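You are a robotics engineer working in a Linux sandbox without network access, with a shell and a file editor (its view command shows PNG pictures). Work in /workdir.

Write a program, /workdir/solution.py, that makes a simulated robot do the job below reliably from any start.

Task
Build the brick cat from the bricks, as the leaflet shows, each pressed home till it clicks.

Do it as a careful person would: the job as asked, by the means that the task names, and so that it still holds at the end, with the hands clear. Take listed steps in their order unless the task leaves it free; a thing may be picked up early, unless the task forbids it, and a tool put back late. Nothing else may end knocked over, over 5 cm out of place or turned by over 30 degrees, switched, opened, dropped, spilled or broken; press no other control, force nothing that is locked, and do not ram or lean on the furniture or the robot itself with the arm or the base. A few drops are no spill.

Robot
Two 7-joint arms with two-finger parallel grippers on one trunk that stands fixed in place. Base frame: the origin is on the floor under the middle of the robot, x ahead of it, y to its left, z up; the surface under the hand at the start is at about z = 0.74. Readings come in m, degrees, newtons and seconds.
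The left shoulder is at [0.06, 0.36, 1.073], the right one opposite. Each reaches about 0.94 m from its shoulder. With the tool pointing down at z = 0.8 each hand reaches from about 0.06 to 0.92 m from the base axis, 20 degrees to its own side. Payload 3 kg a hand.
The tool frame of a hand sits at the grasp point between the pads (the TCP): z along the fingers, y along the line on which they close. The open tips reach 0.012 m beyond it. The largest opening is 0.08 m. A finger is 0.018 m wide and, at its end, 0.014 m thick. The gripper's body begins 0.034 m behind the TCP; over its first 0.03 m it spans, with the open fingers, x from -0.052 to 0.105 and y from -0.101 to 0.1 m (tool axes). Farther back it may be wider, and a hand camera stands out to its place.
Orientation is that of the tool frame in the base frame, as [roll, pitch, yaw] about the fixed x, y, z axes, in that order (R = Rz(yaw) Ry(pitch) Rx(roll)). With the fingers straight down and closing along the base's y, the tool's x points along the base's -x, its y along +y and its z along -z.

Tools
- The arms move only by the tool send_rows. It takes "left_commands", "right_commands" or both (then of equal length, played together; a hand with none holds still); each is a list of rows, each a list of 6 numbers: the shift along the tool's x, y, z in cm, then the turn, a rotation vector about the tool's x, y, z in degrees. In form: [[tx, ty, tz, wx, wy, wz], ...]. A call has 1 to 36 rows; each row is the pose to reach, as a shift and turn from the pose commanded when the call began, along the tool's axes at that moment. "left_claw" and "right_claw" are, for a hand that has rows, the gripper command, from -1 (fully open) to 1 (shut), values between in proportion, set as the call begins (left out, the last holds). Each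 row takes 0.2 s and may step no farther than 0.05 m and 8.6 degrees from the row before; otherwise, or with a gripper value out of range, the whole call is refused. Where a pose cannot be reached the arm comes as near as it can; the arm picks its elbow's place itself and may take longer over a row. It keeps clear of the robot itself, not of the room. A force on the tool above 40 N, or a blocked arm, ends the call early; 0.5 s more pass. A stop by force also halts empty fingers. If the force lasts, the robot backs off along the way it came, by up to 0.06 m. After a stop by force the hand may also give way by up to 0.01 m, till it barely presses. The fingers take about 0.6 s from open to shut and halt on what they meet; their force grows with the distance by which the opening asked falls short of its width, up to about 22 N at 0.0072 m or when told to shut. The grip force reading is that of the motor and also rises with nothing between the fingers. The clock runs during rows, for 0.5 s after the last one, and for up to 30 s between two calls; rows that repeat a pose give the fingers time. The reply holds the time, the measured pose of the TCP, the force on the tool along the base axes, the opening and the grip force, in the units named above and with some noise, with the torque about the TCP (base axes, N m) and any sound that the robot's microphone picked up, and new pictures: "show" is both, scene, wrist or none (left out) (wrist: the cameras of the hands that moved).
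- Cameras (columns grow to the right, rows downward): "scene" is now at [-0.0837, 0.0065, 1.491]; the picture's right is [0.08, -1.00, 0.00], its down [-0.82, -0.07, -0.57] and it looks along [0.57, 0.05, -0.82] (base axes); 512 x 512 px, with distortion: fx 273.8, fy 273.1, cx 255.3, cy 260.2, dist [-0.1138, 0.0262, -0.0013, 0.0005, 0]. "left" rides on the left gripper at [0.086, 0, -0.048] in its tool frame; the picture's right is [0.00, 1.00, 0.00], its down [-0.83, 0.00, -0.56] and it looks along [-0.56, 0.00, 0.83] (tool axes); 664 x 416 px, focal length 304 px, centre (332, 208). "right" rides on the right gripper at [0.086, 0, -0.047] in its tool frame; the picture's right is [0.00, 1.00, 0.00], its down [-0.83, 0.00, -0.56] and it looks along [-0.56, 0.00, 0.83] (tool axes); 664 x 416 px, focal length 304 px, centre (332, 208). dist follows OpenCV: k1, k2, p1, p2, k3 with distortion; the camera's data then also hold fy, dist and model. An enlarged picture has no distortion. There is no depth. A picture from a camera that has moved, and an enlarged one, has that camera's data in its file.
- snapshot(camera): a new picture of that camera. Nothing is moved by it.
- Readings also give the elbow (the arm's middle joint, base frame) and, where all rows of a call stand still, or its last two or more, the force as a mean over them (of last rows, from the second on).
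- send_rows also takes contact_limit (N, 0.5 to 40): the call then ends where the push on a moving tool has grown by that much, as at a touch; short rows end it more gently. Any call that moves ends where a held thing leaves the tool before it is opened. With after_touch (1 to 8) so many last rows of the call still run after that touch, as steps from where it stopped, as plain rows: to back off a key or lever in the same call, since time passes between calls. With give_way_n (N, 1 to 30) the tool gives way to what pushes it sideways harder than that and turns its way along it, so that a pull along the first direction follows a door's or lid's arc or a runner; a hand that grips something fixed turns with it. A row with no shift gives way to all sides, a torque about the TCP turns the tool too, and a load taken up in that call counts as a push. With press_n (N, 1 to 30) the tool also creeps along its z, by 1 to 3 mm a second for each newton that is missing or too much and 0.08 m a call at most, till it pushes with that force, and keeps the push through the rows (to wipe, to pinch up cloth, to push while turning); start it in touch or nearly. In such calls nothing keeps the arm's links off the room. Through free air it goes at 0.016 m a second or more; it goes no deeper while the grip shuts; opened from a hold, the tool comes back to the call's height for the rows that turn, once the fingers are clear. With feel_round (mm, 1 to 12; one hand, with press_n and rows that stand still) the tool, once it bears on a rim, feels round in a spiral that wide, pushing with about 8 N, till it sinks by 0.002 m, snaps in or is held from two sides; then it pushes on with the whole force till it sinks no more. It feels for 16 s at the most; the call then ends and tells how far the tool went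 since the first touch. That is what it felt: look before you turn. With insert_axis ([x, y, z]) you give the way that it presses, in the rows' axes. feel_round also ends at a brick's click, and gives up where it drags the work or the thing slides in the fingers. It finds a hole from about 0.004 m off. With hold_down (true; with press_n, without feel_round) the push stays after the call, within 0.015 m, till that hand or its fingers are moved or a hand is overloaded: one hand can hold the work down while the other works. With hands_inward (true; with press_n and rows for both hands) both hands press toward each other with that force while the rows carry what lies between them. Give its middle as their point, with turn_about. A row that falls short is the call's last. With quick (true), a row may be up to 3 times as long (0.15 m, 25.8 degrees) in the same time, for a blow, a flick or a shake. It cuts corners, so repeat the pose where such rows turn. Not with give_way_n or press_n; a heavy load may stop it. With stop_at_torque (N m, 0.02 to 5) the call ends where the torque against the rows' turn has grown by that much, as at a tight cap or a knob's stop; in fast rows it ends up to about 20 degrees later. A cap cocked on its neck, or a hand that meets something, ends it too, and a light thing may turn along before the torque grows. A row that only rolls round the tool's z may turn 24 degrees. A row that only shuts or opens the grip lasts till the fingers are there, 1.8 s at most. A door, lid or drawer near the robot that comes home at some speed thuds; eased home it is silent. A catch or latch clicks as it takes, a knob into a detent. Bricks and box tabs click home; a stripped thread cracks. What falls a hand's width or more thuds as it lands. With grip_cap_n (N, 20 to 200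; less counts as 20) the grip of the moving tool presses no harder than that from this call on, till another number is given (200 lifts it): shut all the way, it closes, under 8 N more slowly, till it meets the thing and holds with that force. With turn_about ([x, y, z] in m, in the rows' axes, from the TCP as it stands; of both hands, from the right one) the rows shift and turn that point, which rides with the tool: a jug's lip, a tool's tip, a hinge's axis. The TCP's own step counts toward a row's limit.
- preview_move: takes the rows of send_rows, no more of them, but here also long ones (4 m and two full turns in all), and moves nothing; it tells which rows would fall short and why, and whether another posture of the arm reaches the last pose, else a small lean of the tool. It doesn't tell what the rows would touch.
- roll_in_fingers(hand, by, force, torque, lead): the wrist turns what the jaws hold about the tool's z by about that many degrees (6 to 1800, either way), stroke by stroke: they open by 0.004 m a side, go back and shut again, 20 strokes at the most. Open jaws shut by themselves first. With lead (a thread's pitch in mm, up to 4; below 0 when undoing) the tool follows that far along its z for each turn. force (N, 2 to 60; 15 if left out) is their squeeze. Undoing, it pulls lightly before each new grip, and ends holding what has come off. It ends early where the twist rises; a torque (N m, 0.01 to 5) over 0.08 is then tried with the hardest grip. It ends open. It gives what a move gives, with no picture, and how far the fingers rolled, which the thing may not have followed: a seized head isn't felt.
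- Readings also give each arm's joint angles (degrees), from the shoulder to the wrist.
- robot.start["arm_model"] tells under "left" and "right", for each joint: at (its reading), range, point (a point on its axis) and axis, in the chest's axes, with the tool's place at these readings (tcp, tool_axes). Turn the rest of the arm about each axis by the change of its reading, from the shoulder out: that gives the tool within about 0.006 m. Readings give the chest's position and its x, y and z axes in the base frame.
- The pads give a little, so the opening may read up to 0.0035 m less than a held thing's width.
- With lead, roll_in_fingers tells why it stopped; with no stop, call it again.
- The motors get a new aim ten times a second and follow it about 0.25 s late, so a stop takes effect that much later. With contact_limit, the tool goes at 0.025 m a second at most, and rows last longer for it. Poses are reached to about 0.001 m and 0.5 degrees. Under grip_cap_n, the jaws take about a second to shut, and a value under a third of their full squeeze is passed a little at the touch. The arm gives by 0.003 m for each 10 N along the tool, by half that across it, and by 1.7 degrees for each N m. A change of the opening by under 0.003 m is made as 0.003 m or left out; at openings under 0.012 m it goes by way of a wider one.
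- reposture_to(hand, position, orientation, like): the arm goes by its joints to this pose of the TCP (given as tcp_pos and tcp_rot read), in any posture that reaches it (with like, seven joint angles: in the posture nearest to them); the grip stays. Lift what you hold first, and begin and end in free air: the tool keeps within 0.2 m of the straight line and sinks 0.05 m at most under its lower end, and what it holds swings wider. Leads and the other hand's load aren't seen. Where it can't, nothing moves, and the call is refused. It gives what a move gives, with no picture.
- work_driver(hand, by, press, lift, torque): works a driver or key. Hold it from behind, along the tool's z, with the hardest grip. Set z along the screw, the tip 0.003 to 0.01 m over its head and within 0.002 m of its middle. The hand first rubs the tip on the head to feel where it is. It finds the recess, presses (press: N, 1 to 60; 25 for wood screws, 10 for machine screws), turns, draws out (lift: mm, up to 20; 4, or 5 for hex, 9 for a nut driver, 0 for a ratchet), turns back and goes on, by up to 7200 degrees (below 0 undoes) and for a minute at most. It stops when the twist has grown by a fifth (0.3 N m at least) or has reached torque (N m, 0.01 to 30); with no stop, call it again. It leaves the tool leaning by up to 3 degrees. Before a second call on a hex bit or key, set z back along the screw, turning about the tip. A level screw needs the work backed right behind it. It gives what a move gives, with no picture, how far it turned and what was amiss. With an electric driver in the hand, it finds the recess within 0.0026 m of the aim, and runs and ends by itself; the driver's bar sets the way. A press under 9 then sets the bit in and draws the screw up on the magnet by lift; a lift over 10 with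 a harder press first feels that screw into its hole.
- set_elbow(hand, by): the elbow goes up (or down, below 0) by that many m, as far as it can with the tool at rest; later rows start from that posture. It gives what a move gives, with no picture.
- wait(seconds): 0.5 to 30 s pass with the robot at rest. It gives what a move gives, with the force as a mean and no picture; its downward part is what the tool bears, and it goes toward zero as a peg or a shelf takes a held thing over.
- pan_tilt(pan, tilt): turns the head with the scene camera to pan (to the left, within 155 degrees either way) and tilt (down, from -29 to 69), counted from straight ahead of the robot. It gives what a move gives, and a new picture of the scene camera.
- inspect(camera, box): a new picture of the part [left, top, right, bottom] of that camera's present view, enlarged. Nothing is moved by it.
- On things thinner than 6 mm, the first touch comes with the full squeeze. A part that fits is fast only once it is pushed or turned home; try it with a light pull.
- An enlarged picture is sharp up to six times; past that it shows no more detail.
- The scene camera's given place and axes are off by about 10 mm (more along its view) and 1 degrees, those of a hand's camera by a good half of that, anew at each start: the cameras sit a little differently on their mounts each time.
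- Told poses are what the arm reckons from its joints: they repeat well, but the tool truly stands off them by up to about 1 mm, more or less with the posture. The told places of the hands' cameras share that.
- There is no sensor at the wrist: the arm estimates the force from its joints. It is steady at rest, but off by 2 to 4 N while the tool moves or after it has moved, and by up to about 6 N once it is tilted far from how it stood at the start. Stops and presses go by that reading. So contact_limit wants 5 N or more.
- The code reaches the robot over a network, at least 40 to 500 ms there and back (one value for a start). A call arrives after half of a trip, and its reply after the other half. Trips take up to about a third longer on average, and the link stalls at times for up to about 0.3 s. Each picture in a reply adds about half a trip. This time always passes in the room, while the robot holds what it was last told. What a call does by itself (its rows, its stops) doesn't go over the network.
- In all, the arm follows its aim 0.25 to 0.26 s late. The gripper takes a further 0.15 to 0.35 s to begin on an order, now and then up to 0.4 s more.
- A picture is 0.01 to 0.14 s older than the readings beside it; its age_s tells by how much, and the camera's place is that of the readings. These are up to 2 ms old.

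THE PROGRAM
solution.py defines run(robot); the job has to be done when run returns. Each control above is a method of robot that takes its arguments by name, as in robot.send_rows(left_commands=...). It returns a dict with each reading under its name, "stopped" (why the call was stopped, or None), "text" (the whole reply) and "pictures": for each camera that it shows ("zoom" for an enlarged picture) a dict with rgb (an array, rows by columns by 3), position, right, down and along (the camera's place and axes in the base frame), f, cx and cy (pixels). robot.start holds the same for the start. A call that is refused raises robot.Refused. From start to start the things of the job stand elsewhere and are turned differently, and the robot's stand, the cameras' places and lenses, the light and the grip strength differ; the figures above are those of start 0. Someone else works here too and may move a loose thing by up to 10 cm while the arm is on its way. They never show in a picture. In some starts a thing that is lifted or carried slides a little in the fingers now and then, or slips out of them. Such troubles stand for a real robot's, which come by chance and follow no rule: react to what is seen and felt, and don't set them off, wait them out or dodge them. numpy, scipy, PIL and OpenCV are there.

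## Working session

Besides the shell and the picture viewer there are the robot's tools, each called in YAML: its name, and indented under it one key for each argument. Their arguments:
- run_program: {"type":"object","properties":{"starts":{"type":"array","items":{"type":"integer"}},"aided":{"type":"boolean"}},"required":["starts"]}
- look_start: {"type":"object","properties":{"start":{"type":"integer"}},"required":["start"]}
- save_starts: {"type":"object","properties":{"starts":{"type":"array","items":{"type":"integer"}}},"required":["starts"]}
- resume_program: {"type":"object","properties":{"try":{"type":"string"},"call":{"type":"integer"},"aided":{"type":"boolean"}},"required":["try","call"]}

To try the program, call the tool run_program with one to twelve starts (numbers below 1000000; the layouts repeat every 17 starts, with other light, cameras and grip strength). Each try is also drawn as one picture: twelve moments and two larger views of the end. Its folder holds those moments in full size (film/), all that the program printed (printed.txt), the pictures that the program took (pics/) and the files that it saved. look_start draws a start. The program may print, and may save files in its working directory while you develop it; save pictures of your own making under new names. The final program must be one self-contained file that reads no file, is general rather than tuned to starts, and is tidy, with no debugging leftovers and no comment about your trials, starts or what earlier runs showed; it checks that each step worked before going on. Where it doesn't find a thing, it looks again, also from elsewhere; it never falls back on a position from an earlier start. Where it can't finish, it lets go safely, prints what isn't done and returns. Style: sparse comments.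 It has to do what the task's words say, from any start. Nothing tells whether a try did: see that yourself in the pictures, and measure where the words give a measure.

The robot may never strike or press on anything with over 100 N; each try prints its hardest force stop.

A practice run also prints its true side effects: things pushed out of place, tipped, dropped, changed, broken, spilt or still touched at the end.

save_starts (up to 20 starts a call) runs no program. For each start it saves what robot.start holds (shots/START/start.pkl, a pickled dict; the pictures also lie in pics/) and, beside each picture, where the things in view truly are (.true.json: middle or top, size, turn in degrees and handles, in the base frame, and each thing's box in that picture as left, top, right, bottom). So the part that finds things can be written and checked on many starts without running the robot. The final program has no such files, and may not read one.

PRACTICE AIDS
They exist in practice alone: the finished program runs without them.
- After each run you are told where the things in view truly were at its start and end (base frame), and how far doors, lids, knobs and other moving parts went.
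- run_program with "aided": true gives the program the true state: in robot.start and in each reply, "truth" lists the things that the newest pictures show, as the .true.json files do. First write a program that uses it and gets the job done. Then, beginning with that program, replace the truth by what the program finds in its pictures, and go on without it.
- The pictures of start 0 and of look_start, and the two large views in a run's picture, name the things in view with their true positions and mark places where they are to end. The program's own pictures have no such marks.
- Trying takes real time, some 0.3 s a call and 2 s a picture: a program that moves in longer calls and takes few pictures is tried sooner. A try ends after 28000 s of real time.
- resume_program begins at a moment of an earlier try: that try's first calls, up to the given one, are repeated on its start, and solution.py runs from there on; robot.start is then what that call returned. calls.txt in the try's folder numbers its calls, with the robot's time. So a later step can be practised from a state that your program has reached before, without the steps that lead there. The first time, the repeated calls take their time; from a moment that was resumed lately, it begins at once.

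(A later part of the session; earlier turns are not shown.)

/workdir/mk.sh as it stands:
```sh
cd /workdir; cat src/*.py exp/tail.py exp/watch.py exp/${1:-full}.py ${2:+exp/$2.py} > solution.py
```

```bash
cd /workdir && cat src/h_build.py; cat exp/tail.py exp/watch.py exp/full.py exp/drops.py exp/probe.py
```

```text
# ---------------------------------------------------------------- building

SIGHT_HEIGHT, HOVER_HEIGHT = 36 * MM, STUD_HEIGHT + 2.2 * MM
BASE_SHIFT = 0.042
# Where to aim, try after try: at the measured place, then round it.
AIMS = [radius * MM * rotation((0, 0, 144 * i))[:, 0] for i, radius in enumerate([0] * 2 + [0.9] * 5 + [1.7] * 5)]


def studs_under(step):
    """The studs that the part of this step goes onto, in the plate's frame."""
    shape, at = CAT[step]
    studs = np.array([apply(there, (*stud, other.top)) for other, there in alone(BASE) + CAT[:step] for stud in other.studs])
    return studs[shape.solid.distance(apply(inverse(at), studs)) < 0]


def click_force(step):
    return 4 + 2.6 * len(studs_under(step))


class Builder(Bench):
    def pick(self, arm, piece, grip, lift=0.02):
        """Takes a loose part, or the cat by one of its parts."""
        shape = piece.shape
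        self.travel(arm, backed(piece.pose @ grip.tool, 0.085), grip.opening)
        if piece.slot is not None:
            piece.pose = self.watch_base(arm, [arm.look()]) @ self.cat()[piece.slot][1]
        else:
            self.take_stock(arm, arm.look(), [(middle - 0.1, middle + 0.1) for middle in piece.place[:2]])
            if piece not in self.loose or piece.shape is not shape:
                raise Trouble(f"the {shape.name} is no longer where it was")
        arm.go(backed(piece.pose @ grip.tool, 0.031))
        pose, score, _ = settle(arm.look(), alone(shape), piece.pose, self.things(piece))
        if score < 0.27 or norm((pose - piece.pose)[:3, 3]) > 2.5 * MM:
            raise Trouble(f"the {shape.name} has moved")
        piece.pose, tool = pose, pose @ grip.tool
        if self.room(piece).clearance(tool, grip.opening) < 0.3 * MM:
            raise Trouble(f"there is no room for the fingers at the {shape.name}")
        if tool[2, 3] - depth(finger_solids(grip.opening), tool[:3, :3]) < self.table + 2.5 * MM:
            arm.go(raised(tool, 4 * MM), step=0.005, contact_limit=8)
            if not arm.move(raised(tool, -4.5 * MM), step=0.8 * MM, contact_limit=5):
                tool[2, 3] = max(arm.tool[2, 3] + 0.8 * MM, tool[2, 3] - 3 * MM)
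            arm.go(raised(tool, 2 * MM), tool, step=MM)
        else:
            arm.go(tool, step=0.005, contact_limit=8)
        arm.set_opening(0)
        if not grip.width - 5.5 * MM < arm.opening < grip.opening - 7 * MM:
            arm.set_opening(grip.opening)
            raise Trouble(f"the fingers did not close well on the {shape.name}")
        arm.taken = squared(shape, inverse(arm.tool) @ piece.pose @ grip.tool @ inverse(grip.closed))
        arm.held, arm.width = Piece(shape, arm.taken, tone=piece.tone, slot=piece.slot), max(grip.width, arm.opening)
        self.loose = [other for other in self.loose if other is not piece]
        arm.go(raised(arm.tool, lift), step=0.01)

    def watch_held(self, arm):
        """Measures how the part sits in the fingers. Returns the pictures."""
        held, view = arm.held, arm.look()
        around = 1.35 * (held.shape.hull.corners - 0.01 * UP) + 0.01 * UP
        views = [view, arm.zoom(view, apply(arm.tool @ held.pose, around))]
        pose, score = find_held(views, held)
        if score < 0.25:
            raise Trouble(f"the {held.shape.name} sits badly in the fingers")
        held.pose = pose
        return views

    def watch_base(self, arm, views, deep=0):
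        """Measures where the cat stands, as this arm's camera sees it."""
        blockers = [(piece.shape, piece.pose) for piece in self.loose]
        blockers += [(arm.held.shape, arm.tool @ arm.held.pose)] if arm.held else []
        pose = search(views[0], self.cat(), self.base, blockers, ((5, 1, 3, 1),), deep)
        pose, score = refine(views, self.cat(), pose, blockers, (3, 3, 2, 0.02, 0.02, 2))
        if score < 0.33:
            raise Trouble("the cat is not where it was")
        self.base = flat(*pose[:2, 3], self.table, yaw_of(pose))
        return pose

    def set_down(self, arm, tool):
        """Lowers what the hand holds to the table and lets go."""
        self.travel(arm, raised(tool, 0.035))
        if arm.move(raised(tool, 6 * MM), step=0.005, contact_limit=6):
            arm.move(raised(tool, -3 * MM), step=MM, contact_limit=5)
        piece = Piece(arm.held.shape, tool @ arm.held.pose, tone=arm.held.tone)
        if piece.upright:
            self.loose.append(Piece(piece.shape, flat(*piece.place[:2], self.table, yaw_of(piece.pose)), tone=piece.tone))
        else:
            arm.lost_at = piece.place
        self.let_go(arm)

    def let_go(self, arm):
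        arm.set_opening(min(arm.width + RELEASE, FULL_OPENING))
        arm.held = None
        arm.move(backed(arm.tool, 0.04), step=0.015)

    def way_in(self, at):
        """The sideways gap to keep on the way down, from a part that stands right beside the new one."""
        shape = CAT[self.done][0]
        for other, there in CAT[:self.done]:
            if abs(there[2, 3] - at[2, 3]) < MM and Room(0, [(other, there)]).gap(shape, at) < 2 * MM:
                return self.base[:3, :3] @ (at - there)[:3, 3] * 2 * MM / norm((at - there)[:3, 3])
        return np.zeros(3)

    def sight(self, arm, at):
        """The tool pose at which the held part would be home."""
        seen = self.watch_base(arm, self.watch_held(arm))
        home = seen @ at @ inverse(arm.held.pose)
        # One camera judges depth poorly; unless the part has slid, the heights known from taking it are better.
        ray = arm.tool[:3, :3] @ (arm.held.pose - arm.mount)[:3, 3]
        moved = arm.tool[:3, :3] @ (arm.held.pose - arm.taken)[:3, 3]
        trust = 0.75 * np.exp(-(norm(np.cross(moved, ray)) / norm(ray) / (0.9 * MM)) ** 2)
        return shifted(home, -trust * np.clip(seen[2, 3] - self.table - moved[2], -2 * MM, 2 * MM) * ray / ray[2])

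    def caught(self, arm, home):
        """Lifts the held part a little. If the cat hangs on it, it has found its studs and is pressed home."""
        touch = arm.tool
        arm.go(raised(touch, 7 * MM), step=0.003, hold=2)
        view = arm.look()
        with contextlib.suppress(Trouble):
            if self.watch_base(arm, [view], deep=9)[2, 3] - self.table < 2.5 * MM:
                return False
        arm.move(touch, step=0.002, contact_limit=6)
        self.press(arm, home)
        return True

    def attach(self, arm, at):
        """Lines the held part up over its studs and presses it home."""
        shape = arm.held.shape
        self.travel(arm, raised(self.base @ at @ inverse(arm.held.pose), SIGHT_HEIGHT))
        home = self.sight(arm, at)
        if arm.slack(home) < -2 * MM or self.room().clearance(home, arm.width + RELEASE) < -0.5 * MM:
            raise Trouble(f"the {shape.name} cannot be set on as it is held")
        aside = shifted(home, self.way_in(at))
        arm.go(raised(aside, 0.03), hold=0)
        arm.go(raised(aside, HOVER_HEIGHT + 3 * MM), step=0.005, contact_limit=8)
        for aim in AIMS:
            arm.hover(shifted(home, aim + HOVER_HEIGHT * UP))
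            if self.seat(arm, home) or self.caught(arm, home):
                return
            home = self.sight(arm, at)
        raise Trouble(f"the {shape.name} does not go onto its studs")

    def seat(self, arm, home):
        """Lets the part find its studs under a light push and presses it on. Returns whether it is on."""
        def height():
            return arm.tool[2, 3] - home[2, 3]

        before = arm.clicks
        arm.push(LIGHT_PUSH)
        for radius in MM * np.array([0] * bool(height() < 3.4 * MM) + [1.2, 2.2]):
            if radius:
                arm.feel(radius)
            arm.push(6.5)
            # Small parts stand out over the cat's neck, which a hard push beside the studs would prise open.
            if arm.clicks <= before and (height() < 2.8 * MM or len(studs_under(self.done)) > 2):
                self.press(arm, home)
            if arm.clicks > before or height() < 2 * MM:
                return True
            arm.push(LIGHT_PUSH)
        return False

    def press(self, arm, home):
        """Presses fully; a part that sinks without a click is pressed harder and rocked."""
        before, force, touch = arm.clicks, click_force(self.done), arm.tool[2, 3]
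        arm.push(force, slant=0.2)
        if arm.clicks <= before and arm.tool[2, 3] < max(touch - MM, home[2, 3] + 2.6 * MM):
            arm.push(min(1.2 * force, 30), slant=0.2)
            if arm.clicks <= before:
                arm.rock(force)

    def is_on(self, arm, step):
        """Whether the hand's camera shows the part of this step in its place."""
        view, (shape, at) = arm.look(), CAT[step]
        there = self.watch_base(arm, [view]) @ at
        others = [thing for thing in self.things() if thing[0] is not shape or not np.allclose(thing[1], self.base @ at)]
        pose, score = refine([view], alone(shape), there, others, (1, 1, 0.3, 0.3, 0.3, 1))
        return score > 0.35 and norm((pose - there)[:3, 3]) < 1.5 * MM

    def open_joints(self):
        return self.done - sum(arm.clicks for arm in self.arms)

    def firm_up(self):
        """Presses on the cat's topmost parts with shut fingers, the newest first, while a joint is heard to be open."""
        for step in range(self.done)[::-1]:
            shape, at = CAT[step]
            middle = studs_under(step).mean(axis=0)
            spot = np.r_[middle[:2], at[2, 3] + shape.top + TIP]
            if shape.sloped:
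                spot[:2] = apply(at, (*shape.studs[0], 0))[:2]
            tools = [self.base @ frame(spot + shift, tool_axes(heading)) for heading in (0, 90, 180, 270)
                     for shift in MM * spread_of((4, 4), (4, 4), (0, 1))]
            room = self.room()
            cost, arm, tool = min(((strain(arm, room, raised(tool, 5 * MM), 0) + norm(tool[:3, 3] - apply(self.base, spot)) / MM,
                                    arm, tool) for arm in self.arms for tool in tools), key=lambda choice: choice[0])
            if self.open_joints() > 0 and cost < np.inf:
                planned = self.base
                self.travel(arm, raised(tool, 0.05), 0)
                tool = self.watch_base(arm, [arm.look()]) @ inverse(planned) @ tool
                arm.go(raised(tool, 6 * MM), step=0.005, contact_limit=8)
                arm.push(6.5)
                arm.push(min(1.2 * click_force(step), 30), slant=0.2)
                arm.push(LIGHT_PUSH)
                arm.go(raised(arm.tool, 0.03), step=0.015)

    def next_piece(self, shape, among):
        """Of like parts the one nearest to the cat goes first, before the cat can get in its way."""
        return min((piece for piece in among if piece.shape is shape), default=None,
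                   key=lambda piece: norm(piece.place - self.base[:3, 3]))

    def plan_step(self, piece, step, base, others):
        things = self.fixtures(base, step) + [(other.shape, other.pose) for other in others if other is not piece]
        if piece.upright:
            return plan_move(self.arms, piece, turns_of(piece.shape, base @ CAT[step][1]), Room(self.table, things))

    def free_spots(self, shape, near, base, but=None, gap=0.027):
        """Poses on the table, nearest first, that are well clear of everything and in easy reach."""
        room = Room(self.table, self.things(but) + self.fixtures(base, len(CAT)))
        places = [np.array([x, side * y]) for x in np.arange(0.58, 0.79, 0.02) for y in np.arange(0.12, 0.37, 0.02)
                  for side in SIDE.values()]
        for place in sorted(places, key=lambda place: norm(place - near[:2, 3])):
            for turn in (0, 30, -30, 60, -60, 90):
                spot = flat(*place, self.table, yaw_of(near) + turn)
                if room.gap(shape, spot) > gap:
                    yield spot

    def good_spots(self, piece, step, base):
        """Free spots from which the part can go straight onto the cat."""
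        others = [other for other in self.loose if other is not piece]
        return (spot for spot in self.free_spots(piece.shape, piece.pose, base, piece)
                if (onward := self.plan_step(Piece(piece.shape, spot), step, base, others)) and onward.cost < 9)

    def open_places(self, piece):
        """Places with room for a leaning hand, well within the table, the most open first."""
        things = self.things(piece)
        tall = Room(self.table, self.fixtures()).points[::5, :2]
        low = Room(self.table, things).points[::5, :2]
        places = [np.array([x, side * y]) for x in np.arange(0.62, 0.73, 0.025) for y in np.arange(0.1, 0.33, 0.025)
                  for side in SIDE.values()]

        def openness(place):
            room = min(np.linalg.norm(low - place, axis=1).min(), np.linalg.norm(tall - place, axis=1).min() - 0.04, 0.11)
            return room - 0.05 * norm(place - piece.place[:2])

        return sorted(places, key=openness, reverse=True)[:30:2]

    def bring_out(self, piece, step, base):
        """Moves a part that cannot go straight onto the cat to where it can; or moves what blocks it."""
        def planned(room):
            if piece.upright:
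                return plan_move(self.arms, piece, spots, room, slanted=True)
            return plan_turn(self.arms, piece, self.open_places(piece), room)

        spots = list(itertools.islice(self.good_spots(piece, step, base), 0, 60, 3)) if piece.upright else []
        others = [other for other in self.loose if other is not piece and other.upright]
        plan = planned(self.room(piece))
        if not plan and others and (unhindered := planned(Room(self.table, self.fixtures()))):
            tool = piece.pose @ unhindered.grip.tool
            piece = min(others, key=lambda other: Room(0, [(other.shape, other.pose)]).clearance(tool, unhindered.grip.opening))
            spots = (spot for spot in self.free_spots(piece.shape, piece.pose, base) if norm((spot - tool)[:2, 3]) > 0.14)
            spots = list(itertools.islice(spots, 10))
            plan = planned(self.room(piece))
        if plan:
            self.pick(plan.arm, piece, plan.grip)
            self.set_down(plan.arm, plan.goal @ inverse(plan.arm.held.pose) if piece.upright else plan.goal)
        elif self.shift_cat(self.sites_away_from(piece)):
            self.loose.remove(piece)
            self.arms[0].lost_at = piece.place
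        else:
            raise Trouble(f"the {piece.shape.name} cannot be reached")
        self.survey()

    def sites_away_from(self, piece):
        """Places for the cat that leave more room round the part and can be got to in a straight line, best first."""
        def room_left(site):
            along, aside, _ = apply(inverse(site), apply(piece.pose, piece.shape.middle))
            return min(np.hypot(max(abs(along) - 3 * PITCH, 0), aside), 0.14) - 0.2 * norm((site - self.base)[:2, 3])

        def is_clear(site):
            way = [shifted(self.base, share * (site - self.base)[:3, 3]) for share in np.linspace(0.15, 1, 7)]
< truncated lines 279-290 >
...urn min(arm.slack(tool) for arm in self.arms for tool in tools)

        shifts = sorted(spread_of((BASE_SHIFT, 0.007), (BASE_SHIFT, 0.007), (0, 1)), key=norm)
        if slack(shifts[0]) > (-10 if self.done else 11) * MM:
            return self.base
        return shifted(self.base, max((s for s in shifts if norm(s) <= BASE_SHIFT), key=lambda s: min(slack(s), 0.022)))

    def in_the_way(self, site):
        """The first part that has fallen over, lies out of reach, or would be cut off by the cat; with its step."""
        left, steps = list(self.loose), []
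        for step in range(self.done, len(CAT)):
            if piece := self.next_piece(CAT[step][0], left):
                steps.append((piece, step, list(left)))
                left.remove(piece)
        plate = Room(self.table, [(BASE, site)])
        for piece, step, others in sorted(steps, key=lambda entry: entry[0].upright):
            crowded = site is not self.base and plate.gap(piece.shape, piece.pose) < 8 * MM
            if crowded or not self.plan_step(piece, step, site, others):
                return piece, step

    def shift_cat(self, sites):
        """Moves the cat to the first of the sites that it can, by its plate or else by a firmly joined part."""
        slots = [0] + [step + 1 for step in range(self.done)[::-1] if len(studs_under(step)) > 2]
        for site, slot in itertools.product(sites, slots):
            shape, at = self.cat()[slot]
            handle = Piece(shape, self.base @ at, slot=slot)
            if plan := plan_move(self.arms, handle, [site @ at], self.room(handle), slanted=not self.done):
                arm = plan.arm
                self.pick(arm, handle, plan.grip, lift=3 * MM)
                arm.go(raised(site @ at @ inverse(arm.held.pose), 2 * MM), step=0.004, contact_limit=8)
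                arm.move(raised(arm.tool, -4 * MM), step=0.8 * MM, contact_limit=5)
                self.base = site
                self.let_go(arm)
                self.watch_base(arm, [arm.look()])
                return True
        return False

    def prepare(self):
        """Clears the way for all remaining steps."""
        for _ in range(12):
            site = self.building_site()
            if not (blocked := self.in_the_way(site)):
                if site is not self.base:
                    self.shift_cat([site])
                return
            self.bring_out(*blocked, site)

    def add_next(self):
        shape = CAT[self.done][0]
        if not (piece := self.next_piece(shape, self.loose)):
            raise Trouble(f"the {shape.name} is not to be seen")
        if not (plan := self.plan_step(piece, self.done, self.base, self.loose)):
            raise Trouble(f"the {shape.name} cannot be taken as it lies")
        arm, at, open_before = plan.arm, inverse(self.base) @ plan.goal, self.open_joints()
        on_its_studs = piece.matches(Piece(shape, raised(plan.goal, 2 * MM)))
        self.pick(arm, piece, plan.grip, lift=0 if on_its_studs else 0.02)
        if not (on_its_studs and self.caught(arm, self.base @ at @ inverse(arm.held.pose))):
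            self.attach(arm, at)
        arm.push(LIGHT_PUSH)
        self.let_go(arm)
        if not self.is_on(arm, self.done) and self.open_joints() >= open_before:
            arm.lost_at = arm.tool[:3, 3]
            raise Trouble(f"the {shape.name} did not stay in its place")
        self.done += 1
        if self.open_joints() > max(0, open_before):
            self.firm_up()

    def free_hands(self):
        """Lifts the hands off the work and puts whatever they still hold back on the table."""
        for arm in self.arms:
            if arm.held and arm.held.slot is not None:
                self.let_go(arm)
            if arm.tool[2, 3] < self.table + 0.17:
                arm.move(raised(arm.tool, 0.035), step=0.015)
            if arm.held:
                self.set_down(arm, self.way_down(arm))

    def way_down(self, arm):
        """The tool pose at which to put down what the hand holds."""
        piece, room = Piece(arm.held.shape, arm.tool @ arm.held.pose), self.room()
        step = self.done + self.wanted().index(piece.shape)
        spots = itertools.chain(self.good_spots(piece, step, self.base), self.free_spots(piece.shape, piece.pose, self.base))
        for spot in spots if piece.pose[2, 2] > 0.85 else ():
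            if strain(arm, room, spot @ inverse(arm.held.pose), arm.width + RELEASE) < 3:
                return spot @ inverse(arm.held.pose)
        if (tool := plan_release(arm, arm.held, self.open_places(piece), room, arm.tool)) is None:
            raise Trouble(f"there is no room to put down the {piece.shape.name}")
        return tool

    def find_cat(self):
        for _, view in self.lookouts():
            blockers = [(piece.shape, piece.pose) for piece in self.loose]
            if (pose := find_base(view, self.cat(), self.table, blockers, last=self.base)) is not None:
                pose, _ = refine([view], self.cat(), pose, blockers, (2, 2, 0.5, 0.02, 0.02, 2))
                self.base = flat(*pose[:2, 3], self.table, yaw_of(pose))
                return
        raise Trouble("the cat is not to be seen")

    def work(self):
        if not self.calibrated:
            self.get_bearings()
        else:
            self.free_hands()
            self.find_cat()
        self.survey()
        self.prepare()
        while self.done < len(CAT):
            self.add_next()

    def park(self):
        for arm in self.arms:
            self.travel(arm, arm.home)


def run(robot):
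    builder = Builder(robot)
    setbacks = []
    while setbacks.count(builder.done) < 8:
        try:
            builder.work()
            break
        except (Trouble, robot.Refused) as trouble:
            print(f"Step {builder.done + 1}: {trouble}.")
            setbacks.append(builder.done)
    try:
        builder.free_hands()
        builder.park()
    except (Trouble, robot.Refused) as trouble:
        print(f"While clearing the hands: {trouble}.")
    if builder.done < len(CAT):
        print("Not done: still to be put on are " + ", ".join(shape.name for shape in builder.wanted()) + ".")
    else:
        print("The cat is built.")


import pickle, time, traceback, os
np.set_printoptions(precision=2, suppress=True, linewidth=200)
class Proxy:
    def __init__(s, robot, n=0):
        s._r, s.start, s.Refused, s.n, s.log = robot, robot.start, robot.Refused, n, {}
        s.log[n] = ('start', {}, s.strip(robot.start))
    def strip(s, r):
        r = dict(r); r['pictures'] = {k: {a: b for a, b in p.items() if a != 'rgb'} for k, p in (r.get('pictures') or {}).items()}; return r
    def __getattr__(s, name):
        def call(**kw):
            r = getattr(s._r, name)(**kw); s.n += 1; s.log[s.n] = (name, kw, s.strip(r))
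            extra = [l for l in r['text'].split('\n') if l.startswith(('heard', 'stopped', 'the ')) or 'reach' in l or 'short' in l]
            if extra: say(s, name, extra)
            return r
        return call
LOG = []
def say(p, *a):
    LOG.append(f'[{p.n}] ' + ' '.join(str(x) for x in a))
def pp(P): return f'({P[0,3]*1e3:.1f},{P[1,3]*1e3:.1f},{P[2,3]*1e3:.1f}|{yaw_of(P):.1f})'
def six(P): return np.r_[P[:3, 3] / MM, turn_of(P)]
def state(b):
    return dict(table=b.table, base=b.base, leaflet=b.leaflet, done=b.done, loose=[(p.shape.name, p.pose, p.score) for p in b.loose],
                mounts=[a.mount for a in b.arms], clicks=[a.clicks for a in b.arms], widths=[a.width for a in b.arms], held=[a.held and (a.held.shape.name, a.held.pose) for a in b.arms])
def restore(b, d):
    S = {s.name: s for s in LOOSE_SHAPES + [BASE]}
    b.table, b.base, b.leaflet, b.done = d['table'], d['base'], d['leaflet'], d['done']
    b.loose = [Piece(S[n], P, sc, tone=0.2 if 'brown' in n else -0.2) for n, P, sc in d['loose']]
    b.calibrated = True
    for a, c, w in zip(b.arms, d.get('clicks', (d['done'], 0)), d.get('widths', (0, 0))): a.clicks, a.width = c, w
    for a, m, h in zip(b.arms, d['mounts'], d['held']): a.mount = m; a.held = h and Piece(S[h[0]], h[1]); a.taken = h and h[1]
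STATES = {}
def watch(p, owner, name, show):
    f = getattr(owner, name) if owner else globals()[name]
    def g(*a, **k):
        t = time.time()
        try: r = f(*a, **k)
        except Trouble as e:
            say(p, name, 'TROUBLE', e); raise
        m = show(r, *a)
        if m is not None: say(p, name, f'{time.time()-t:.0f}s', m)
        return r
    if owner: setattr(owner, name, g)
    else: globals()[name] = g
def harness(robot, job, n=0):
    p = Proxy(robot, n); t = time.time()
    try: job(p)
    except BaseException: say(p, traceback.format_exc()); print(traceback.format_exc()[-900:])
    finally:
        say(p, f'real {time.time()-t:.0f}s cpu {time.process_time():.0f}s')
        pickle.dump(dict(calls=p.log, states=STATES), open('log.pkl', 'wb')); open('log.txt', 'w').write('\n'.join(LOG) + '\n')
def watch_all(p):
    watch(p, None, 'find_leaflet', lambda r, *a: f'{pp(r[0] @ flat(0,.0965,0))} {r[1]:.2f}')
    watch(p, None, 'find_base', lambda r, *a: 'None' if r is None else pp(r))
    watch(p, None, 'fit_mount', lambda r, *a: f'{six(r[0])} {pp(r[1])} {r[2]:.2f}')
    watch(p, None, 'refine', lambda r, v, b, *a: f'{b[0][0].name} x{len(b)} {r[1]:.2f}')
    watch(p, Bench, 'take_stock', lambda r, b, *a: f'{len(b.loose)} {[s.name for s in b.missing()][:3]}')
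    watch(p, Bench, 'survey', lambda r, b: '; '.join(f'{q.shape.name} {pp(q.pose)} {q.score:.2f}' for q in b.loose))
    watch(p, Builder, 'pick', lambda r, b, arm, q, g: f'{arm.name} {q.shape.name} {pp(q.pose)} grip {g.tool[:3,3]/MM} {arm.coordinates(q.pose@g.tool)[3:]} op {arm.opening} held {arm.held.pose[:3,3]/MM}')
    watch(p, Builder, 'watch_held', lambda r, b, arm: f'{arm.held.pose[:3,3]/MM} {turn_of(arm.tool@arm.held.pose@flat(0,0,0,-yaw_of(arm.tool@arm.held.pose)))[:2]} yaw {wrap(yaw_of(arm.held.pose),90):.2f}')
    watch(p, Builder, 'watch_base', lambda r, b, arm, *v: f'{pp(r)} {turn_of(r@flat(0,0,0,-yaw_of(r)))[:2]}')
    watch(p, Builder, 'set_down', lambda r, b, arm, g: pp(g))
    watch(p, Builder, 'shift_cat', lambda r, b, g: f'{r} {pp(b.base)}')
    watch(p, None, 'find_fallen', lambda r, v, s, pl, *a: f'{s.name} near {pl} views {len(v)} ' + (f'{apply(r.pose, s.middle)/MM} up {r.pose[:3,2]} {r.score:.2f}' if r else 'None'))
    watch(p, None, 'plan_turn', lambda r, a, q, *k: r and f'{r.arm.name} cost {r.cost:.1f} w {r.grip.width*1e3:.0f} pick {r.arm.coordinates(q.pose@r.grip.tool)[3:]} put {r.goal[:3,3]} {r.arm.coordinates(r.goal)[3:]} up {(r.goal@inverse(r.grip.tool))[2,:3]}' or 'None')
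    def keep(r, b, *a): STATES[p.n] = state(b); return f'STATE done {b.done}'
    for n in ('prepare', 'add_next'): watch(p, Builder, n, keep)
    watch(p, Builder, 'get_bearings', keep); watch(p, Builder, 'pick', keep)
    H = {}
    def sighted(r, b, arm, at): H['home'] = r; STATES[p.n] = dict(state(b), home=r, at=at, arm=arm.name); return f'home {pp(r)} slack {arm.slack(r)*1e3:.0f} heading {arm.coordinates(r)[5]:.0f}'
    watch(p, Builder, 'sight', sighted)
    off = lambda arm: (arm.tool - H.get('home', arm.tool))[:3, 3] / MM
    watch(p, Arm, 'hover', lambda r, arm, g: f'{off(arm)} {turn_of(inverse(H["home"]) @ arm.tool)} F {arm.force}')
    watch(p, Arm, 'push', lambda r, arm, f: f'{f:.0f}N {off(arm)} F {arm.force} {p.log[p.n][2].get("heard", "")}')
    watch(p, Arm, 'feel', lambda r, arm, f: f'{f/MM:.1f}')
    watch(p, Builder, 'caught', lambda r, *a: f'{r}')
    watch(p, Builder, 'is_on', lambda r, *a: f'{r} {[l for l in LOG if "refine" in l][-1].split()[-1]}')
    watch(p, Arm, 'rock', lambda r, arm, f: f'{off(arm)} {p.log[p.n][2].get("heard", "")}'); watch(p, Builder, 'firm_up', lambda r, b: f'open {b.open_joints()}')
    watch(p, Builder, 'work', lambda r, b: 'finished')
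real_run = run
def run(robot):
    def job(p):
        if 'WATCHED' not in globals(): globals()['WATCHED'] = 1; watch_all(p)
        real_run(p)
    harness(robot, job)
def run(robot):
    def job(p):
        watch_all(p)
        rng = np.random.default_rng()
        b = Builder(p); b.get_bearings(); b.survey(); b.prepare()
        k = int(rng.choice([1, 2, 3, 4, 5, 7, 8, 10]))
        while b.done < k: b.add_next()
        pieces = list(b.loose); rng.shuffle(pieces)
        for piece in pieces[:4]:
            try:
                plan = b.plan_step(piece, b.done + b.wanted().index(piece.shape), b.base, b.loose) or plan_move(b.arms, piece, [piece.pose], b.room(piece))
                if not plan: continue
                arm = plan.arm; b.pick(arm, piece, plan.grip)
                top = max(at[2, 3] + s.top for s, at in b.cat())
                spot = apply(b.base, (rng.uniform(-.07, .07), rng.uniform(-.04, .04), top + rng.uniform(.045, .06)))
                way = rotation((0, 0, rng.uniform(0, 360)))[:, 0]
                tool = frame(spot + 0.015 * UP, arm.tool[:3, :3])
                b.travel(arm, shifted(tool, -0.02 * way)); shape = arm.held.shape; arm.held = None
                arm.move(shifted(tool, 0.04 * way), step=0.015, opening=arm.width + 8 * MM)
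                say(p, 'DROP', shape.name, spot); STATES[p.n] = dict(state(b), drop=(shape.name, spot))
                arm.move(raised(arm.tool, 0.03))
                for a, v in b.look_round(np.r_[spot[:2], b.table + 0.02]): pass
            except Trouble as e: say(p, 'X', e)
        for a, v in b.lookouts(4): pass
        b.park()
    harness(robot, job)
def resume(robot, name):
    d = pickle.load(open(f'/workdir/runs/{name}/log.pkl', 'rb')); t = robot.start['time_s']
    n = min((k for k in d['calls'] if 'time_s' in d['calls'][k][2]), key=lambda k: abs(d['calls'][k][2]['time_s'] - t))
    return n, d['states'][max(k for k in d['states'] if k <= n)]
def setup(p, st):
    global b, arm, home, base0, P
    b = Builder(p); restore(b, st); arm = b.arms[list(SIDE).index(st['arm'])]; home = st['home']; arm.width = arm.opening; base0 = b.base; P = p
def step(*ds, hold=2, **k):
    rows = [np.r_[arm.tool[:3, :3].T @ np.array(d, float) / 10, 0, 0, 0] for d in ds]
    return arm.send(rows + rows[-1:] * hold, **k)
def tell(tag, r=None, look=True):
    s = f'{tag} tool {(arm.tool - home)[:3, 3] / MM} F {arm.force} {(r or {}).get("heard", "")}'
    if look:
        v = arm.look(); bl = [(arm.held.shape, arm.tool @ arm.held.pose)] if arm.held else []
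        g = search(v, b.cat(), b.base, bl, ((3, 1, 2, 1),)); g, sc = refine([v], b.cat(), g, bl, (3, 3, 1, 1, 1, 2)); g, sc = refine([v], b.cat(), g, bl, (3, 3, 1, 1, 1, 2))
        at = CAT[min(b.done, 12)][1]; s += f' site {(g @ at - base0 @ at)[:3, 3] / MM} turn {turn_of(g @ inverse(base0))} sc {sc:.2f}'; b.base = flat(*g[:2, 3], b.table, yaw_of(g))
    say(P, s)
def run(robot):
    n, st = resume(robot, RUN)
    def job(p):
        setup(p, st); tell('start'); experiment()
        print('\n'.join(' '.join(l.split()).replace('[ ', '[') for l in LOG if 'send_rows' not in l))
    harness(robot, job, n)
```

```bash
cd /workdir && sed -n 268,296p src/h_build.py; cat lg.sh; cat ed.py; cat dev.py; wc -l fake.py; ls runs | tail -30
```

```text
            raise Trouble(f"the {piece.shape.name} cannot be reached")
        self.survey()

    def sites_away_from(self, piece):
        """Places for the cat that leave more room round the part and can be got to in a straight line, best first."""
        def room_left(site):
            along, aside, _ = apply(inverse(site), apply(piece.pose, piece.shape.middle))
            return min(np.hypot(max(abs(along) - 3 * PITCH, 0), aside), 0.14) - 0.2 * norm((site - self.base)[:2, 3])

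        def is_clear(site):
            way = [shifted(self.base, share * (site - self.base)[:3, 3]) for share in np.linspace(0.15, 1, 7)]
            return all(room.gap(BASE, at) > min(room.gap(BASE, self.base) - MM, 5 * MM) for room in rooms for at in way)

        rooms = [Room(self.table, [thing]) for thing in self.things()[len(self.cat()):]]
        sites = [shifted(self.base, shift) for shift in spread_of((0.09, 0.015), (0.09, 0.015), (0, 1))]
        sites = [site for site in sites if site[0, 3] > 0.59 and room_left(site) > room_left(self.base) + 8 * MM]
        return itertools.islice(filter(is_clear, sorted(sites, key=room_left, reverse=True)), 8)

    def building_site(self):
        """Where the plate should lie for both hands to reach all of the cat: here, or a little nearer."""
        def slack(shift):
            tools = [frame(apply(self.base, at[:3, 3]) + shift + 0.018 * UP, tool_axes(0)) for _, at in CAT]
            return min(arm.slack(tool) for arm in self.arms for tool in tools)

        shifts = sorted(spread_of((BASE_SHIFT, 0.007), (BASE_SHIFT, 0.007), (0, 1)), key=norm)
        if slack(shifts[0]) > (-10 if self.done else 11) * MM:
            return self.base
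        return shifted(self.base, max((s for s in shifts if norm(s) <= BASE_SHIFT), key=lambda s: min(slack(s), 0.022)))

# lg.sh RUN [from to] : filtered log
awk -v a=${2:-0} -v b=${3:-99999} '{n=substr($1,2)+0; if(n>=a&&n<=b) print}' /workdir/runs/$1/log.txt | grep -v "refine\|STATE\|find_leaf\|take_stock\|push 0s 3N\|push 1s 3N\|push 2s 3N\|push [3-9]s 3N\|send_rows \['heard: click'\]" | sed 's/  */ /g; s/\[ /[/g' | cut -c1-${W:-170}
def sub(f,*pairs):
    f='/workdir/src/'+f+'.py' if '.' not in f else f
    s=open(f).read()
    for a,b in zip(pairs[::2],pairs[1::2]):
        assert s.count(a)==1,(f,a,s.count(a)); s=s.replace(a,b)
    open(f,'w').write(s)
def cut(f,a,b,new):
    f='/workdir/src/'+f+'.py' if '.' not in f else f
    s=open(f).read(); assert s.count(a)==1,(a,s.count(a)); i=s.index(a); j=s.index(b,i) if b else len(s)
    open(f,'w').write(s[:i]+new+s[j:])
import pickle,glob,sys,time,json,os
exec(''.join(open(f).read() for f in sorted(glob.glob('/workdir/src/*.py'))))
from sheet import sheet
np.set_printoptions(precision=2,suppress=True,linewidth=170)
def pp(P): return f'({P[0,3]*1e3:.1f},{P[1,3]*1e3:.1f},{P[2,3]*1e3:.1f}|{yaw_of(P):.1f})'
SN={s.name:s for s in LOOSE_SHAPES+[BASE]}
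def draw(view,items,k=1,gain=1.0):
    im=cv2.resize(np.clip(view.rgb[...,::-1]*gain,0,255).astype(np.uint8),None,fx=k,fy=k,interpolation=cv2.INTER_CUBIC)
    for j,(s,pose) in enumerate(items):
        for u,v in view.project(apply(pose,s.points)): cv2.circle(im,(int(((u+.5)*k-.5)*16),int(((v+.5)*k-.5)*16)),12,[(255,0,255),(0,255,255),(255,255,0)][j%3],-1,cv2.LINE_AA,4)
    return im
def wire(im,view,solids,at,col=(0,255,0)):
    for s in solids:
        for a,b in s.edges(): cv2.line(im,*[tuple(int(q) for q in view.project(apply(at,z))) for z in (a,b)],col)
class Run:
    def __init__(s,name):
        s.dir=glob.glob(f'/workdir/runs/{name}')[0]; d=pickle.load(open(s.dir+'/log.pkl','rb')); s.calls,s.states=d['calls'],d['states']; s.first=min(s.calls)
    def state(s,n=1e9): return s.states[max([k for k in s.states if k<=n] or [min(s.states)])]
    def reading(s,n):
        while 'left_tcp_pos' not in s.calls[n][2]: n-=1
        return s.calls[n][2]
    def tool(s,n,h): r=s.reading(n); return frame(r[h+'_tcp_pos'],Rotation.from_euler('xyz',r[h+'_tcp_rot'],degrees=True).as_matrix())
    def picture(s,n):
        (k,p),=s.calls[n][2]['pictures'].items(); fs=sorted(glob.glob(s.dir+'/pics/*.png'),key=lambda f:int(os.path.basename(f).split('_')[0])); f=fs[s.pics().index(n)-len(s.pics())]; assert k in os.path.basename(f)
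        return dict(p,rgb=cv2.imread(f)[...,::-1])
    def view(s,n,nominal=False):
        h=s.calls[n][1]['camera']; p=s.picture(n); T=s.tool(n,h)
        return View(p,T,inverse(T)@told_camera(p) if nominal or not s.states else s.state(n)['mounts'][list(SIDE).index(h)],s.reading(n)[h+'_opening'])
    def pics(s,kind=None): return [n for n,c in s.calls.items() if c[0] in ((kind,) if kind else ('snapshot','inspect'))]
SH={'green base plate':BASE,'white two-by-two brick':WHITE_2X2,'white one-by-two brick':WHITE_1X2,'orange two-by-six brick':ORANGE_2X6,'orange two-by-four brick':ORANGE_2X4,'orange two-by-three brick':ORANGE_2X3,'red two-by-two building plate':RED_PLATE,'brown one-by-two brick':BROWN_1X2,'brown one-by-two sloped brick':BROWN_SLOPE,'pink one-by-two building tile':PINK_TILE}
def layout(s,z=.74):
    T={}
    for c in ('scene','left','right'):
        for t in json.load(open(f'/workdir/shots/{s%17}/pics/000_{c}.true.json'))['things']: T[t['name'],tuple(t['centre'])]=t
    lf=json.load(open('/workdir/leaflets.json'))[str(s%17)]
    return [Piece(SH[t['name']],flat(*t['centre'][:2],z,t['yaw'])) for t in T.values() if t['name'] in SH], flat(lf[0],lf[1],z,lf[2])@flat(0,-.0965,0)
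def overlay(v,base,done,held,size=(900,564)):
    im=cv2.resize(np.clip(v.rgb[...,::-1]*(110/max(v.rgb.mean(),60)),0,255).astype(np.uint8),size,interpolation=cv2.INTER_CUBIC); k=size[0]/v.size[0]
    hp=[(SN[held[0]],v.tool@held[1])] if held else []
    for body,pose,bl,col in [(alone(BASE)+CAT[:done],base,hp,(255,0,255))]+[(alone(s),p,[],(0,255,255)) for s,p in hp]:
        for u,w in v.project(apply(pose,Sighting(v,body,pose,bl).points)): cv2.circle(im,(int(((u+.5)*k-.5)*16),int(((w+.5)*k-.5)*16)),14,col,-1,cv2.LINE_AA,4)
    return im
def builder_at(name,n):
    g={}; exec(open('/workdir/exp/tail.py').read().split('STATES = {}')[0],globals())
    r=Run(name)
    class R:
        start=r.calls[0][2]
        def snapshot(s,camera): return {'pictures':{camera:r.calls[1 if camera=='left' else 2][2]['pictures'][camera]}}
    b=Builder(R()); restore(b,r.state(n))
    for a in b.arms: a.tool=r.tool(n,a.name); a.opening=r.reading(n)[a.name+'_opening']
    return r,b
128 fake.py
020_start104
020_start106
020_start108
020_start110
020_start112
020_start114
020_start118
021_start106
022_start106
023_start204
023_start207
023_start208
023_start209
023_start210
023_start211
023_start213
023_start214
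023_start215
023_start217
023_start218
023_start219
024_start0
024_start1
024_start10
024_start2
024_start3
024_start5
024_start7
024_start8
fake0
```

```bash
cd /workdir && cat fake.py
```

```text
"""Rough offline stand-in for the robot: kinematic, painter's rendering. usage: python fake.py LAYOUT [seed] [opts] ; runs ./solution.py"""
import sys,json,time,os
exec(open(os.environ.get('SOL','/workdir/solution.py')).read())
cv2.setNumThreads(1)
SH={'green base plate':BASE,'white two-by-two brick':WHITE_2X2,'white one-by-two brick':WHITE_1X2,'orange two-by-six brick':ORANGE_2X6,'orange two-by-four brick':ORANGE_2X4,'orange two-by-three brick':ORANGE_2X3,'red two-by-two building plate':RED_PLATE,'brown one-by-two brick':BROWN_1X2,'brown one-by-two sloped brick':BROWN_SLOPE,'pink one-by-two building tile':PINK_TILE}
COL=dict(green=(25,120,45),white=(225,222,210),orange=(225,110,25),red=(170,20,18),brown=(75,38,18),pink=(235,150,175))
NOM=frame((.086,0,-.048),Rotation.from_euler('zyx',[90,-34.22,0],degrees=True).as_matrix())
def layout(s):
    T={}
    for c in ('scene','left','right'):
        for t in json.load(open(f'/workdir/shots/{s%17}/pics/000_{c}.true.json'))['things']: T[t['name'],tuple(t['centre'])]=t
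    lf=json.load(open('/workdir/leaflets.json')).get(str(s%17),[1.0,0,-90])
    return [Piece(SH[t['name']],flat(*t['centre'][:2],.74,t['yaw'])) for t in T.values() if t['name'] in SH], flat(lf[0],lf[1],.74,lf[2])@flat(0,-.09,0)
class Fake:
    class Refused(Exception): pass
    def __init__(s,lay,seed=0,slide=0,drop=0,move=0):
        s.rng=np.random.default_rng(seed); s.pieces,s.leaflet=layout(lay); s.base=s.pieces[0]; s.cat={}; s.t=0; s.n=0; s.pics=0; s.ev=[]
        s.slide,s.drop,s.moves=slide,drop,move
        s.tool={h:frame((.55,.25*k,1.03),tool_axes(0)) for h,k in SIDE.items()}; s.op={h:.08 for h in SIDE}; s.held={h:None for h in SIDE}; s.F=0
        s.mount={h:NOM@nudge(np.r_[s.rng.normal(0,[3,3,7]),s.rng.normal(0,.3,3)]) for h in SIDE}; s.start=s.reply()
    def note(s,*a): s.ev.append(f'[{s.n}] '+' '.join(map(str,a)))
    def reply(s,stopped=None,text=''):
        r={'stopped':stopped,'text':text,'heard':text[7:],'time_s':s.t,'chest position':[0,0,1.073],'pictures':{}}
        for h in SIDE:
            r[h+'_tcp_pos']=list(s.tool[h][:3,3].round(4)); r[h+'_tcp_rot']=list(Rotation.from_matrix(s.tool[h][:3,:3]).as_euler('xyz',degrees=True).round(1)); r[h+'_opening']=s.op[h]; r[h+'_wrist_force']=[0,0,0.]
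        return r
    def render(s,h,f,cx,cy):
        C=s.tool[h]@s.mount[h]; B=inverse(C); eye=C[:3,3]; im=np.zeros((832,1328,3),np.uint8); im[:]=(95,125,155); L=np.array([.3,.5,.8])
        def poly(P,c):
            q=apply(B,P)
            if (q[:,2]>.01).all(): cv2.fillConvexPoly(im,cv2.convexHull(np.rint(np.clip((q[:,:2]/q[:,2:]*f+(cx,cy))*2-.5,-2e4,2e4)*16).astype(np.int32)),[float(x) for x in c],cv2.LINE_8,4)
        def solid(so,P,c):
            for pl in so.planes:
                pts=apply(P,so.corners[np.abs(so.corners@pl[:3]+pl[3])<1e-6]); n=P[:3,:3]@pl[:3]
                if n@(eye-pts[0])>0: poly(pts,np.array(c)*(.62+.38*n@L))
        at=lambda a,u:apply(s.leaflet,[a*.21,u*.0965,u*.265])
        for a0,a1,u0,u1,c in [(a,a+.25,u,u+.25,(210,205,195)) for a in np.arange(-1,1,.25) for u in np.arange(0,1,.25)]+[(a-.004,a+.004,.03,.89,(40,40,40)) for a in (-.48,0,.48)]+[(-.96,.96,u-.003,u+.003,(40,40,40)) for u in (.317,.61,.895)]: poly(np.array([at(a0,u0),at(a1,u0),at(a1,u1),at(a0,u1)]),c)
        an=np.arange(24)*np.pi/12; ring=np.c_[np.cos(an),np.sin(an),0*an]
        for p in sorted(s.pieces,key=lambda p:(round(p.place[2],2),-norm(p.place-eye))):
            c=np.array(COL[p.shape.colour]); solid(p.shape.solid,p.pose,c)
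            for st in sorted(p.shape.studs,key=lambda st:-norm(apply(p.pose,[*st,0])-eye)):
                top=apply(p.pose,np.r_[st,p.shape.top]+STUD_RADIUS*ring)
                poly(np.vstack([top,apply(p.pose,np.r_[st,p.shape.height]+STUD_RADIUS*ring)]),c*.6); poly(top,np.minimum(c*1.1+10,255)); poly(apply(p.pose,np.r_[st,p.shape.top]+STUD_BORE*ring),c*.45)
        for so in finger_solids(s.op[h]+.001): solid(so,s.tool[h],(50,50,52))
        im=cv2.GaussianBlur(cv2.resize(im,(664,416),interpolation=cv2.INTER_AREA),(0,0),.6)+s.rng.normal(0,2,(416,664,3)); T=s.tool[h]@NOM; s.pics+=1
        return dict(rgb=np.clip(im,0,255).astype(np.uint8),position=T[:3,3],right=T[:3,0],down=T[:3,1],along=T[:3,2],f=f,cx=cx,cy=cy)
    def snapshot(s,camera): s.n+=1; return dict(text='',pictures={camera:s.render(camera,303.9,332,208)})
    def inspect(s,camera,box):
        s.n+=1; assert 0<=box[0]<box[2]<=664 and 0<=box[1]<box[3]<=416,box
        k=664/(box[2]-box[0]); return dict(text='',pictures={'zoom':s.render(camera,303.9*k,(332-box[0])*k,(208-box[1])*k)})
    def wait(s,seconds): s.n+=1; s.t+=seconds; return s.reply()
    def put(s,p,P):
        p.pose=P
        if p is s.base or p in s.cat:
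            if p in s.cat: s.base.pose=P@inverse(s.cat[p])
            for q,at in s.cat.items(): q.pose=s.base.pose@at
    def gap(s,h,T):
        g=s.held[h]; own=[g[0]] if g else []
        if g and (g[0] is s.base or g[0] in s.cat): own=[s.base,*s.cat]
        R=Room(.74,[(p.shape,p.pose) for p in s.pieces if p not in own]+[(LEAFLET,s.leaflet)]); pts=R.near(T,.2)
        d=[so.distance(pts).min(initial=1) for so in finger_solids(s.op[h])]+[min(so.distance(pts).min(initial=1) for so in HAND)]+[min(apply(T,so.corners)[:,2].min() for so in finger_solids(s.op[h])+HAND)-.74]
        if g: P=T@g[1]; d+=[apply(P,g[0].shape.solid.corners)[:,2].min()-.74+.0002,g[0].shape.solid.distance(R.near(P,.12)).min(initial=1)]
        return min(d),int(np.argmin(d))
    def free(s,p,around,far):
        for _ in range(99):
            a=s.rng.uniform(0,7); P=flat(*(around[:2]+s.rng.uniform(.3,1)*far*np.array([np.cos(a),np.sin(a)])),.74,yaw_of(p.pose)+s.rng.normal(0,20))
            if Room(.74,[(q.shape,q.pose) for q in s.pieces if q is not p and not(p is s.base and q in s.cat)]+[(LEAFLET,s.leaflet)]).gap(p.shape,P)>.004 and .54<P[0,3]<.88 and -.33<P[1,3]<.42 and s.base.shape.hull.distance(apply(inverse(s.base.pose),P[:3,3]))>(-1 if p is s.base else .01): return P
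            far*=1.02
        return flat(*p.place[:2],.74,yaw_of(p.pose))
    def send_rows(s,contact_limit=None,press_n=None,feel_round=None,insert_axis=None,turn_about=None,grip_cap_n=None,**kw):
        s.n+=1; h='left' if 'left_commands' in kw else 'right'; rows=np.array(kw[h+'_commands']); T0=s.tool[h]; s.t+=.5+.2*len(rows); assert len(rows)<=36
        d=np.diff(np.vstack([np.zeros(6),rows]),axis=0)
        P=[T0]+[T0@frame(r[:3]/100,rotation(r[3:])) for r in rows]
        if np.linalg.norm(d[:,:3],axis=1).max()>5 or max(norm(turn_of(inverse(a)@b)) for a,b in itertools.pairwise(P))>8.6: raise s.Refused('step')
        if h+'_claw' in kw:
            op=(1-kw[h+'_claw'])*.04; g=s.held[h]
            if g and op>s.op[h]+.001:
                s.held[h]=None; p=g[0]
                if p not in s.cat:
                    if p.place[2]>.745: s.note('LET FALL',p.shape.name,p.place); s.put(p,s.free(p,p.place,.05))
                    else: s.put(p,flat(*p.place[:2],.74,yaw_of(p.pose)))
            if not s.held[h]:
                for p in s.pieces if op<s.op[h] else ():
                    q=apply(inverse(T0)@p.pose,np.vstack([p.shape.skin,p.shape.inner])); q=q[(abs(q[:,0])<.009)&(q[:,2]<TIP)&(abs(q[:,1])<s.op[h]/2+.001)]
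                    if len(q) and np.ptp(q[:,1])>op:
                        H=inverse(T0)@p.pose; k=np.abs(H[1,:2]).argmax(); ax=H[:3,k]*np.sign(H[1,k]); c=np.cross(ax,[0,1,0]); H[:3,:3]=rotation(np.degrees(c/max(norm(c),1e-9)*np.arcsin(norm(c))))@H[:3,:3]
                        H[1,3]=0; s.held[h]=(p,H); op=p.shape.size[k]-.001; s.put(p,T0@H); break
                s.op[h]=op
        if press_n:
            g=s.held[h]
            if not g: return s.reply()
            p=g[0]
            if p in s.cat: return s.reply()
            rad=np.abs(rows[:,:2]).max()/100
            for sh,at in CAT[:len(s.cat)+2]:
                for G in turns_of(sh,s.base.pose@at) if sh is p.shape else ():
                    e=inverse(G)@p.pose
                    if press_n<5 and norm(e[:2,3])<.009 and norm(turn_of(e))<9 and e[2,3]<.012:
                        hit=abs(norm(e[:2,3])-rad)<.0007 or norm(e[:2,3])<.0007; s.tool[h]=(raised(G,.0029) if hit else raised(p.pose,.0042-e[2,3]))@inverse(g[1]); p.pose=s.tool[h]@g[1]; return s.reply()
                    if norm(e[:2,3])<.0007 and norm(turn_of(e))<3 and e[2,3]<.012:
                        s.note('click',sh.name,np.round(e[:3,3]*1e3,2),np.round(turn_of(e),2)); s.tool[h]=G@inverse(g[1]); p.pose=G; s.cat[p]=inverse(s.base.pose)@G; return s.reply('sank' if feel_round else None,'heard: click')
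            s.note('no click'); return s.reply()
        P[-1]=P[-1]@nudge(np.r_[s.rng.normal(0,.2,3),s.rng.normal(0,.05,3)])
        sh=np.array([.06,.36*SIDE[h],1.073]); q=apply(inverse(P[-1]),sh)
        if np.hypot(norm(q[:2])-.088,q[2]+.207)>.715: s.note('OUT OF REACH',P[-1][:3,3])
        for a,b in itertools.pairwise(P):
            n=int(norm((b-a)[:3,3])/(.0004 if contact_limit else .006))+1; rv=turn_of(inverse(a)@b); last=s.gap(h,s.tool[h])[0]
            for i in range(1,n+1):
                T=frame(a[:3,3]+(b-a)[:3,3]*i/n,a[:3,:3]@rotation(rv*i/n)); gp,k=s.gap(h,T) if T[2,3]<1.0 else (1,0)
                if gp<-.0004 and gp<last-1e-4 and not(s.held[h] and s.held[h][0] in s.cat):
                    if not contact_limit or k==4 or k<4: s.note('HIT',h,k,T[:3,3].round(3),contact_limit)
                    return s.reply('force')
                s.tool[h]=T; g=s.held[h]
                if g: s.put(g[0],T@g[1])
            if g and g[0].place[2]>.748 and g[0] not in s.cat and norm((b-a)[:3,3])>.005:
                if s.rng.random()<s.drop: s.note('drop',g[0].shape.name); s.held[h]=None; s.op[h]=0; s.put(g[0],s.free(g[0],g[0].place,.04))
                elif s.rng.random()<s.slide: x=s.rng.normal(0,1,3)*(2,0,5); s.note('slide',x.round(1)); s.held[h]=(g[0],nudge([x[0],0,s.rng.uniform(0,2),0,x[2],0])@g[1]); s.put(g[0],T@s.held[h][1])
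            if not g and s.moves and b[2,3]<a[2,3]-.005:
                for p in s.pieces[1:]:
                    if p not in s.cat and norm(p.place[:2]-T[:2,3])<.03 and .79<T[2,3]<.85 and s.rng.random()<s.moves: s.put(p,s.free(p,p.place,.1)); s.note('moved',p.shape.name,p.place)
        return s.reply()
if __name__=='__main__':
    opts=dict((k,float(v)) for k,v in (a.split('=') for a in sys.argv[2:])); seed=int(opts.pop('seed',0))
    for lay in map(int,sys.argv[1].split(',')):
        r=Fake(lay,seed+lay,**opts); b0=r.base.pose.copy(); t=time.time(); os.makedirs(f'/tmp/fake{lay}',exist_ok=True); os.chdir(f'/tmp/fake{lay}')
        if 'LOG' in globals(): LOG.clear()
        run(r); open('events.txt','w').write('\n'.join(r.ev)+'\n')
        print(f'== {lay}: built {len(r.cat)} calls {r.n} pics {r.pics} sim {r.t:.0f}s real {time.time()-t:.0f}s base moved {norm(r.base.place-b0[:3,3])*1e3:.0f}',[e for e in r.ev if not any(w in e for w in ('] click','slide','moved'))][:6],flush=True)
```

```bash
cd /workdir && sh mk.sh && export OMP_NUM_THREADS=1 && (timeout 560 python fake.py 3 seed=1 > /tmp/f3.txt 2>&1 & timeout 560 python fake.py 16 seed=2 drop=.01 move=.2 > /tmp/f16.txt 2>&1; wait; tail -20 /tmp/f3.txt /tmp/f16.txt)
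```

```text
tail: option used in invalid context -- 2
```

```bash
cat /tmp/f3.txt /tmp/f16.txt
```

```text
The cat is built.
== 3: built 13 calls 336 pics 98 sim 467s real 109s base moved 0 []
Step 1: the orange 2x6 brick has moved.
Step 1: the orange 2x6 brick is no longer where it was.
Step 1: the orange 2x6 brick is no longer where it was.
Step 1: the white 2x2 brick is no longer where it was.
Step 2: the white 2x2 brick has moved.
Step 2: the white 2x2 brick is no longer where it was.
Step 2: the white 2x2 brick is no longer where it was.
Step 2: the white 2x2 brick is no longer where it was.
Step 2: the white 2x2 brick has moved.
Step 2: the white 2x2 brick is no longer where it was.
Step 2: the white 2x2 brick has moved.
Step 2: the white 2x2 brick is no longer where it was.
Not done: still to be put on are white 2x2 brick, orange 2x6 brick, orange 2x4 brick, white 2x2 brick, red 2x2 plate, brown 1x2 brick, orange 2x3 brick, white 1x2 brick, orange 2x4 brick, pink tile, brown sloped brick, brown sloped brick.
== 16: built 1 calls 193 pics 81 sim 268s real 168s base moved 26 []
```

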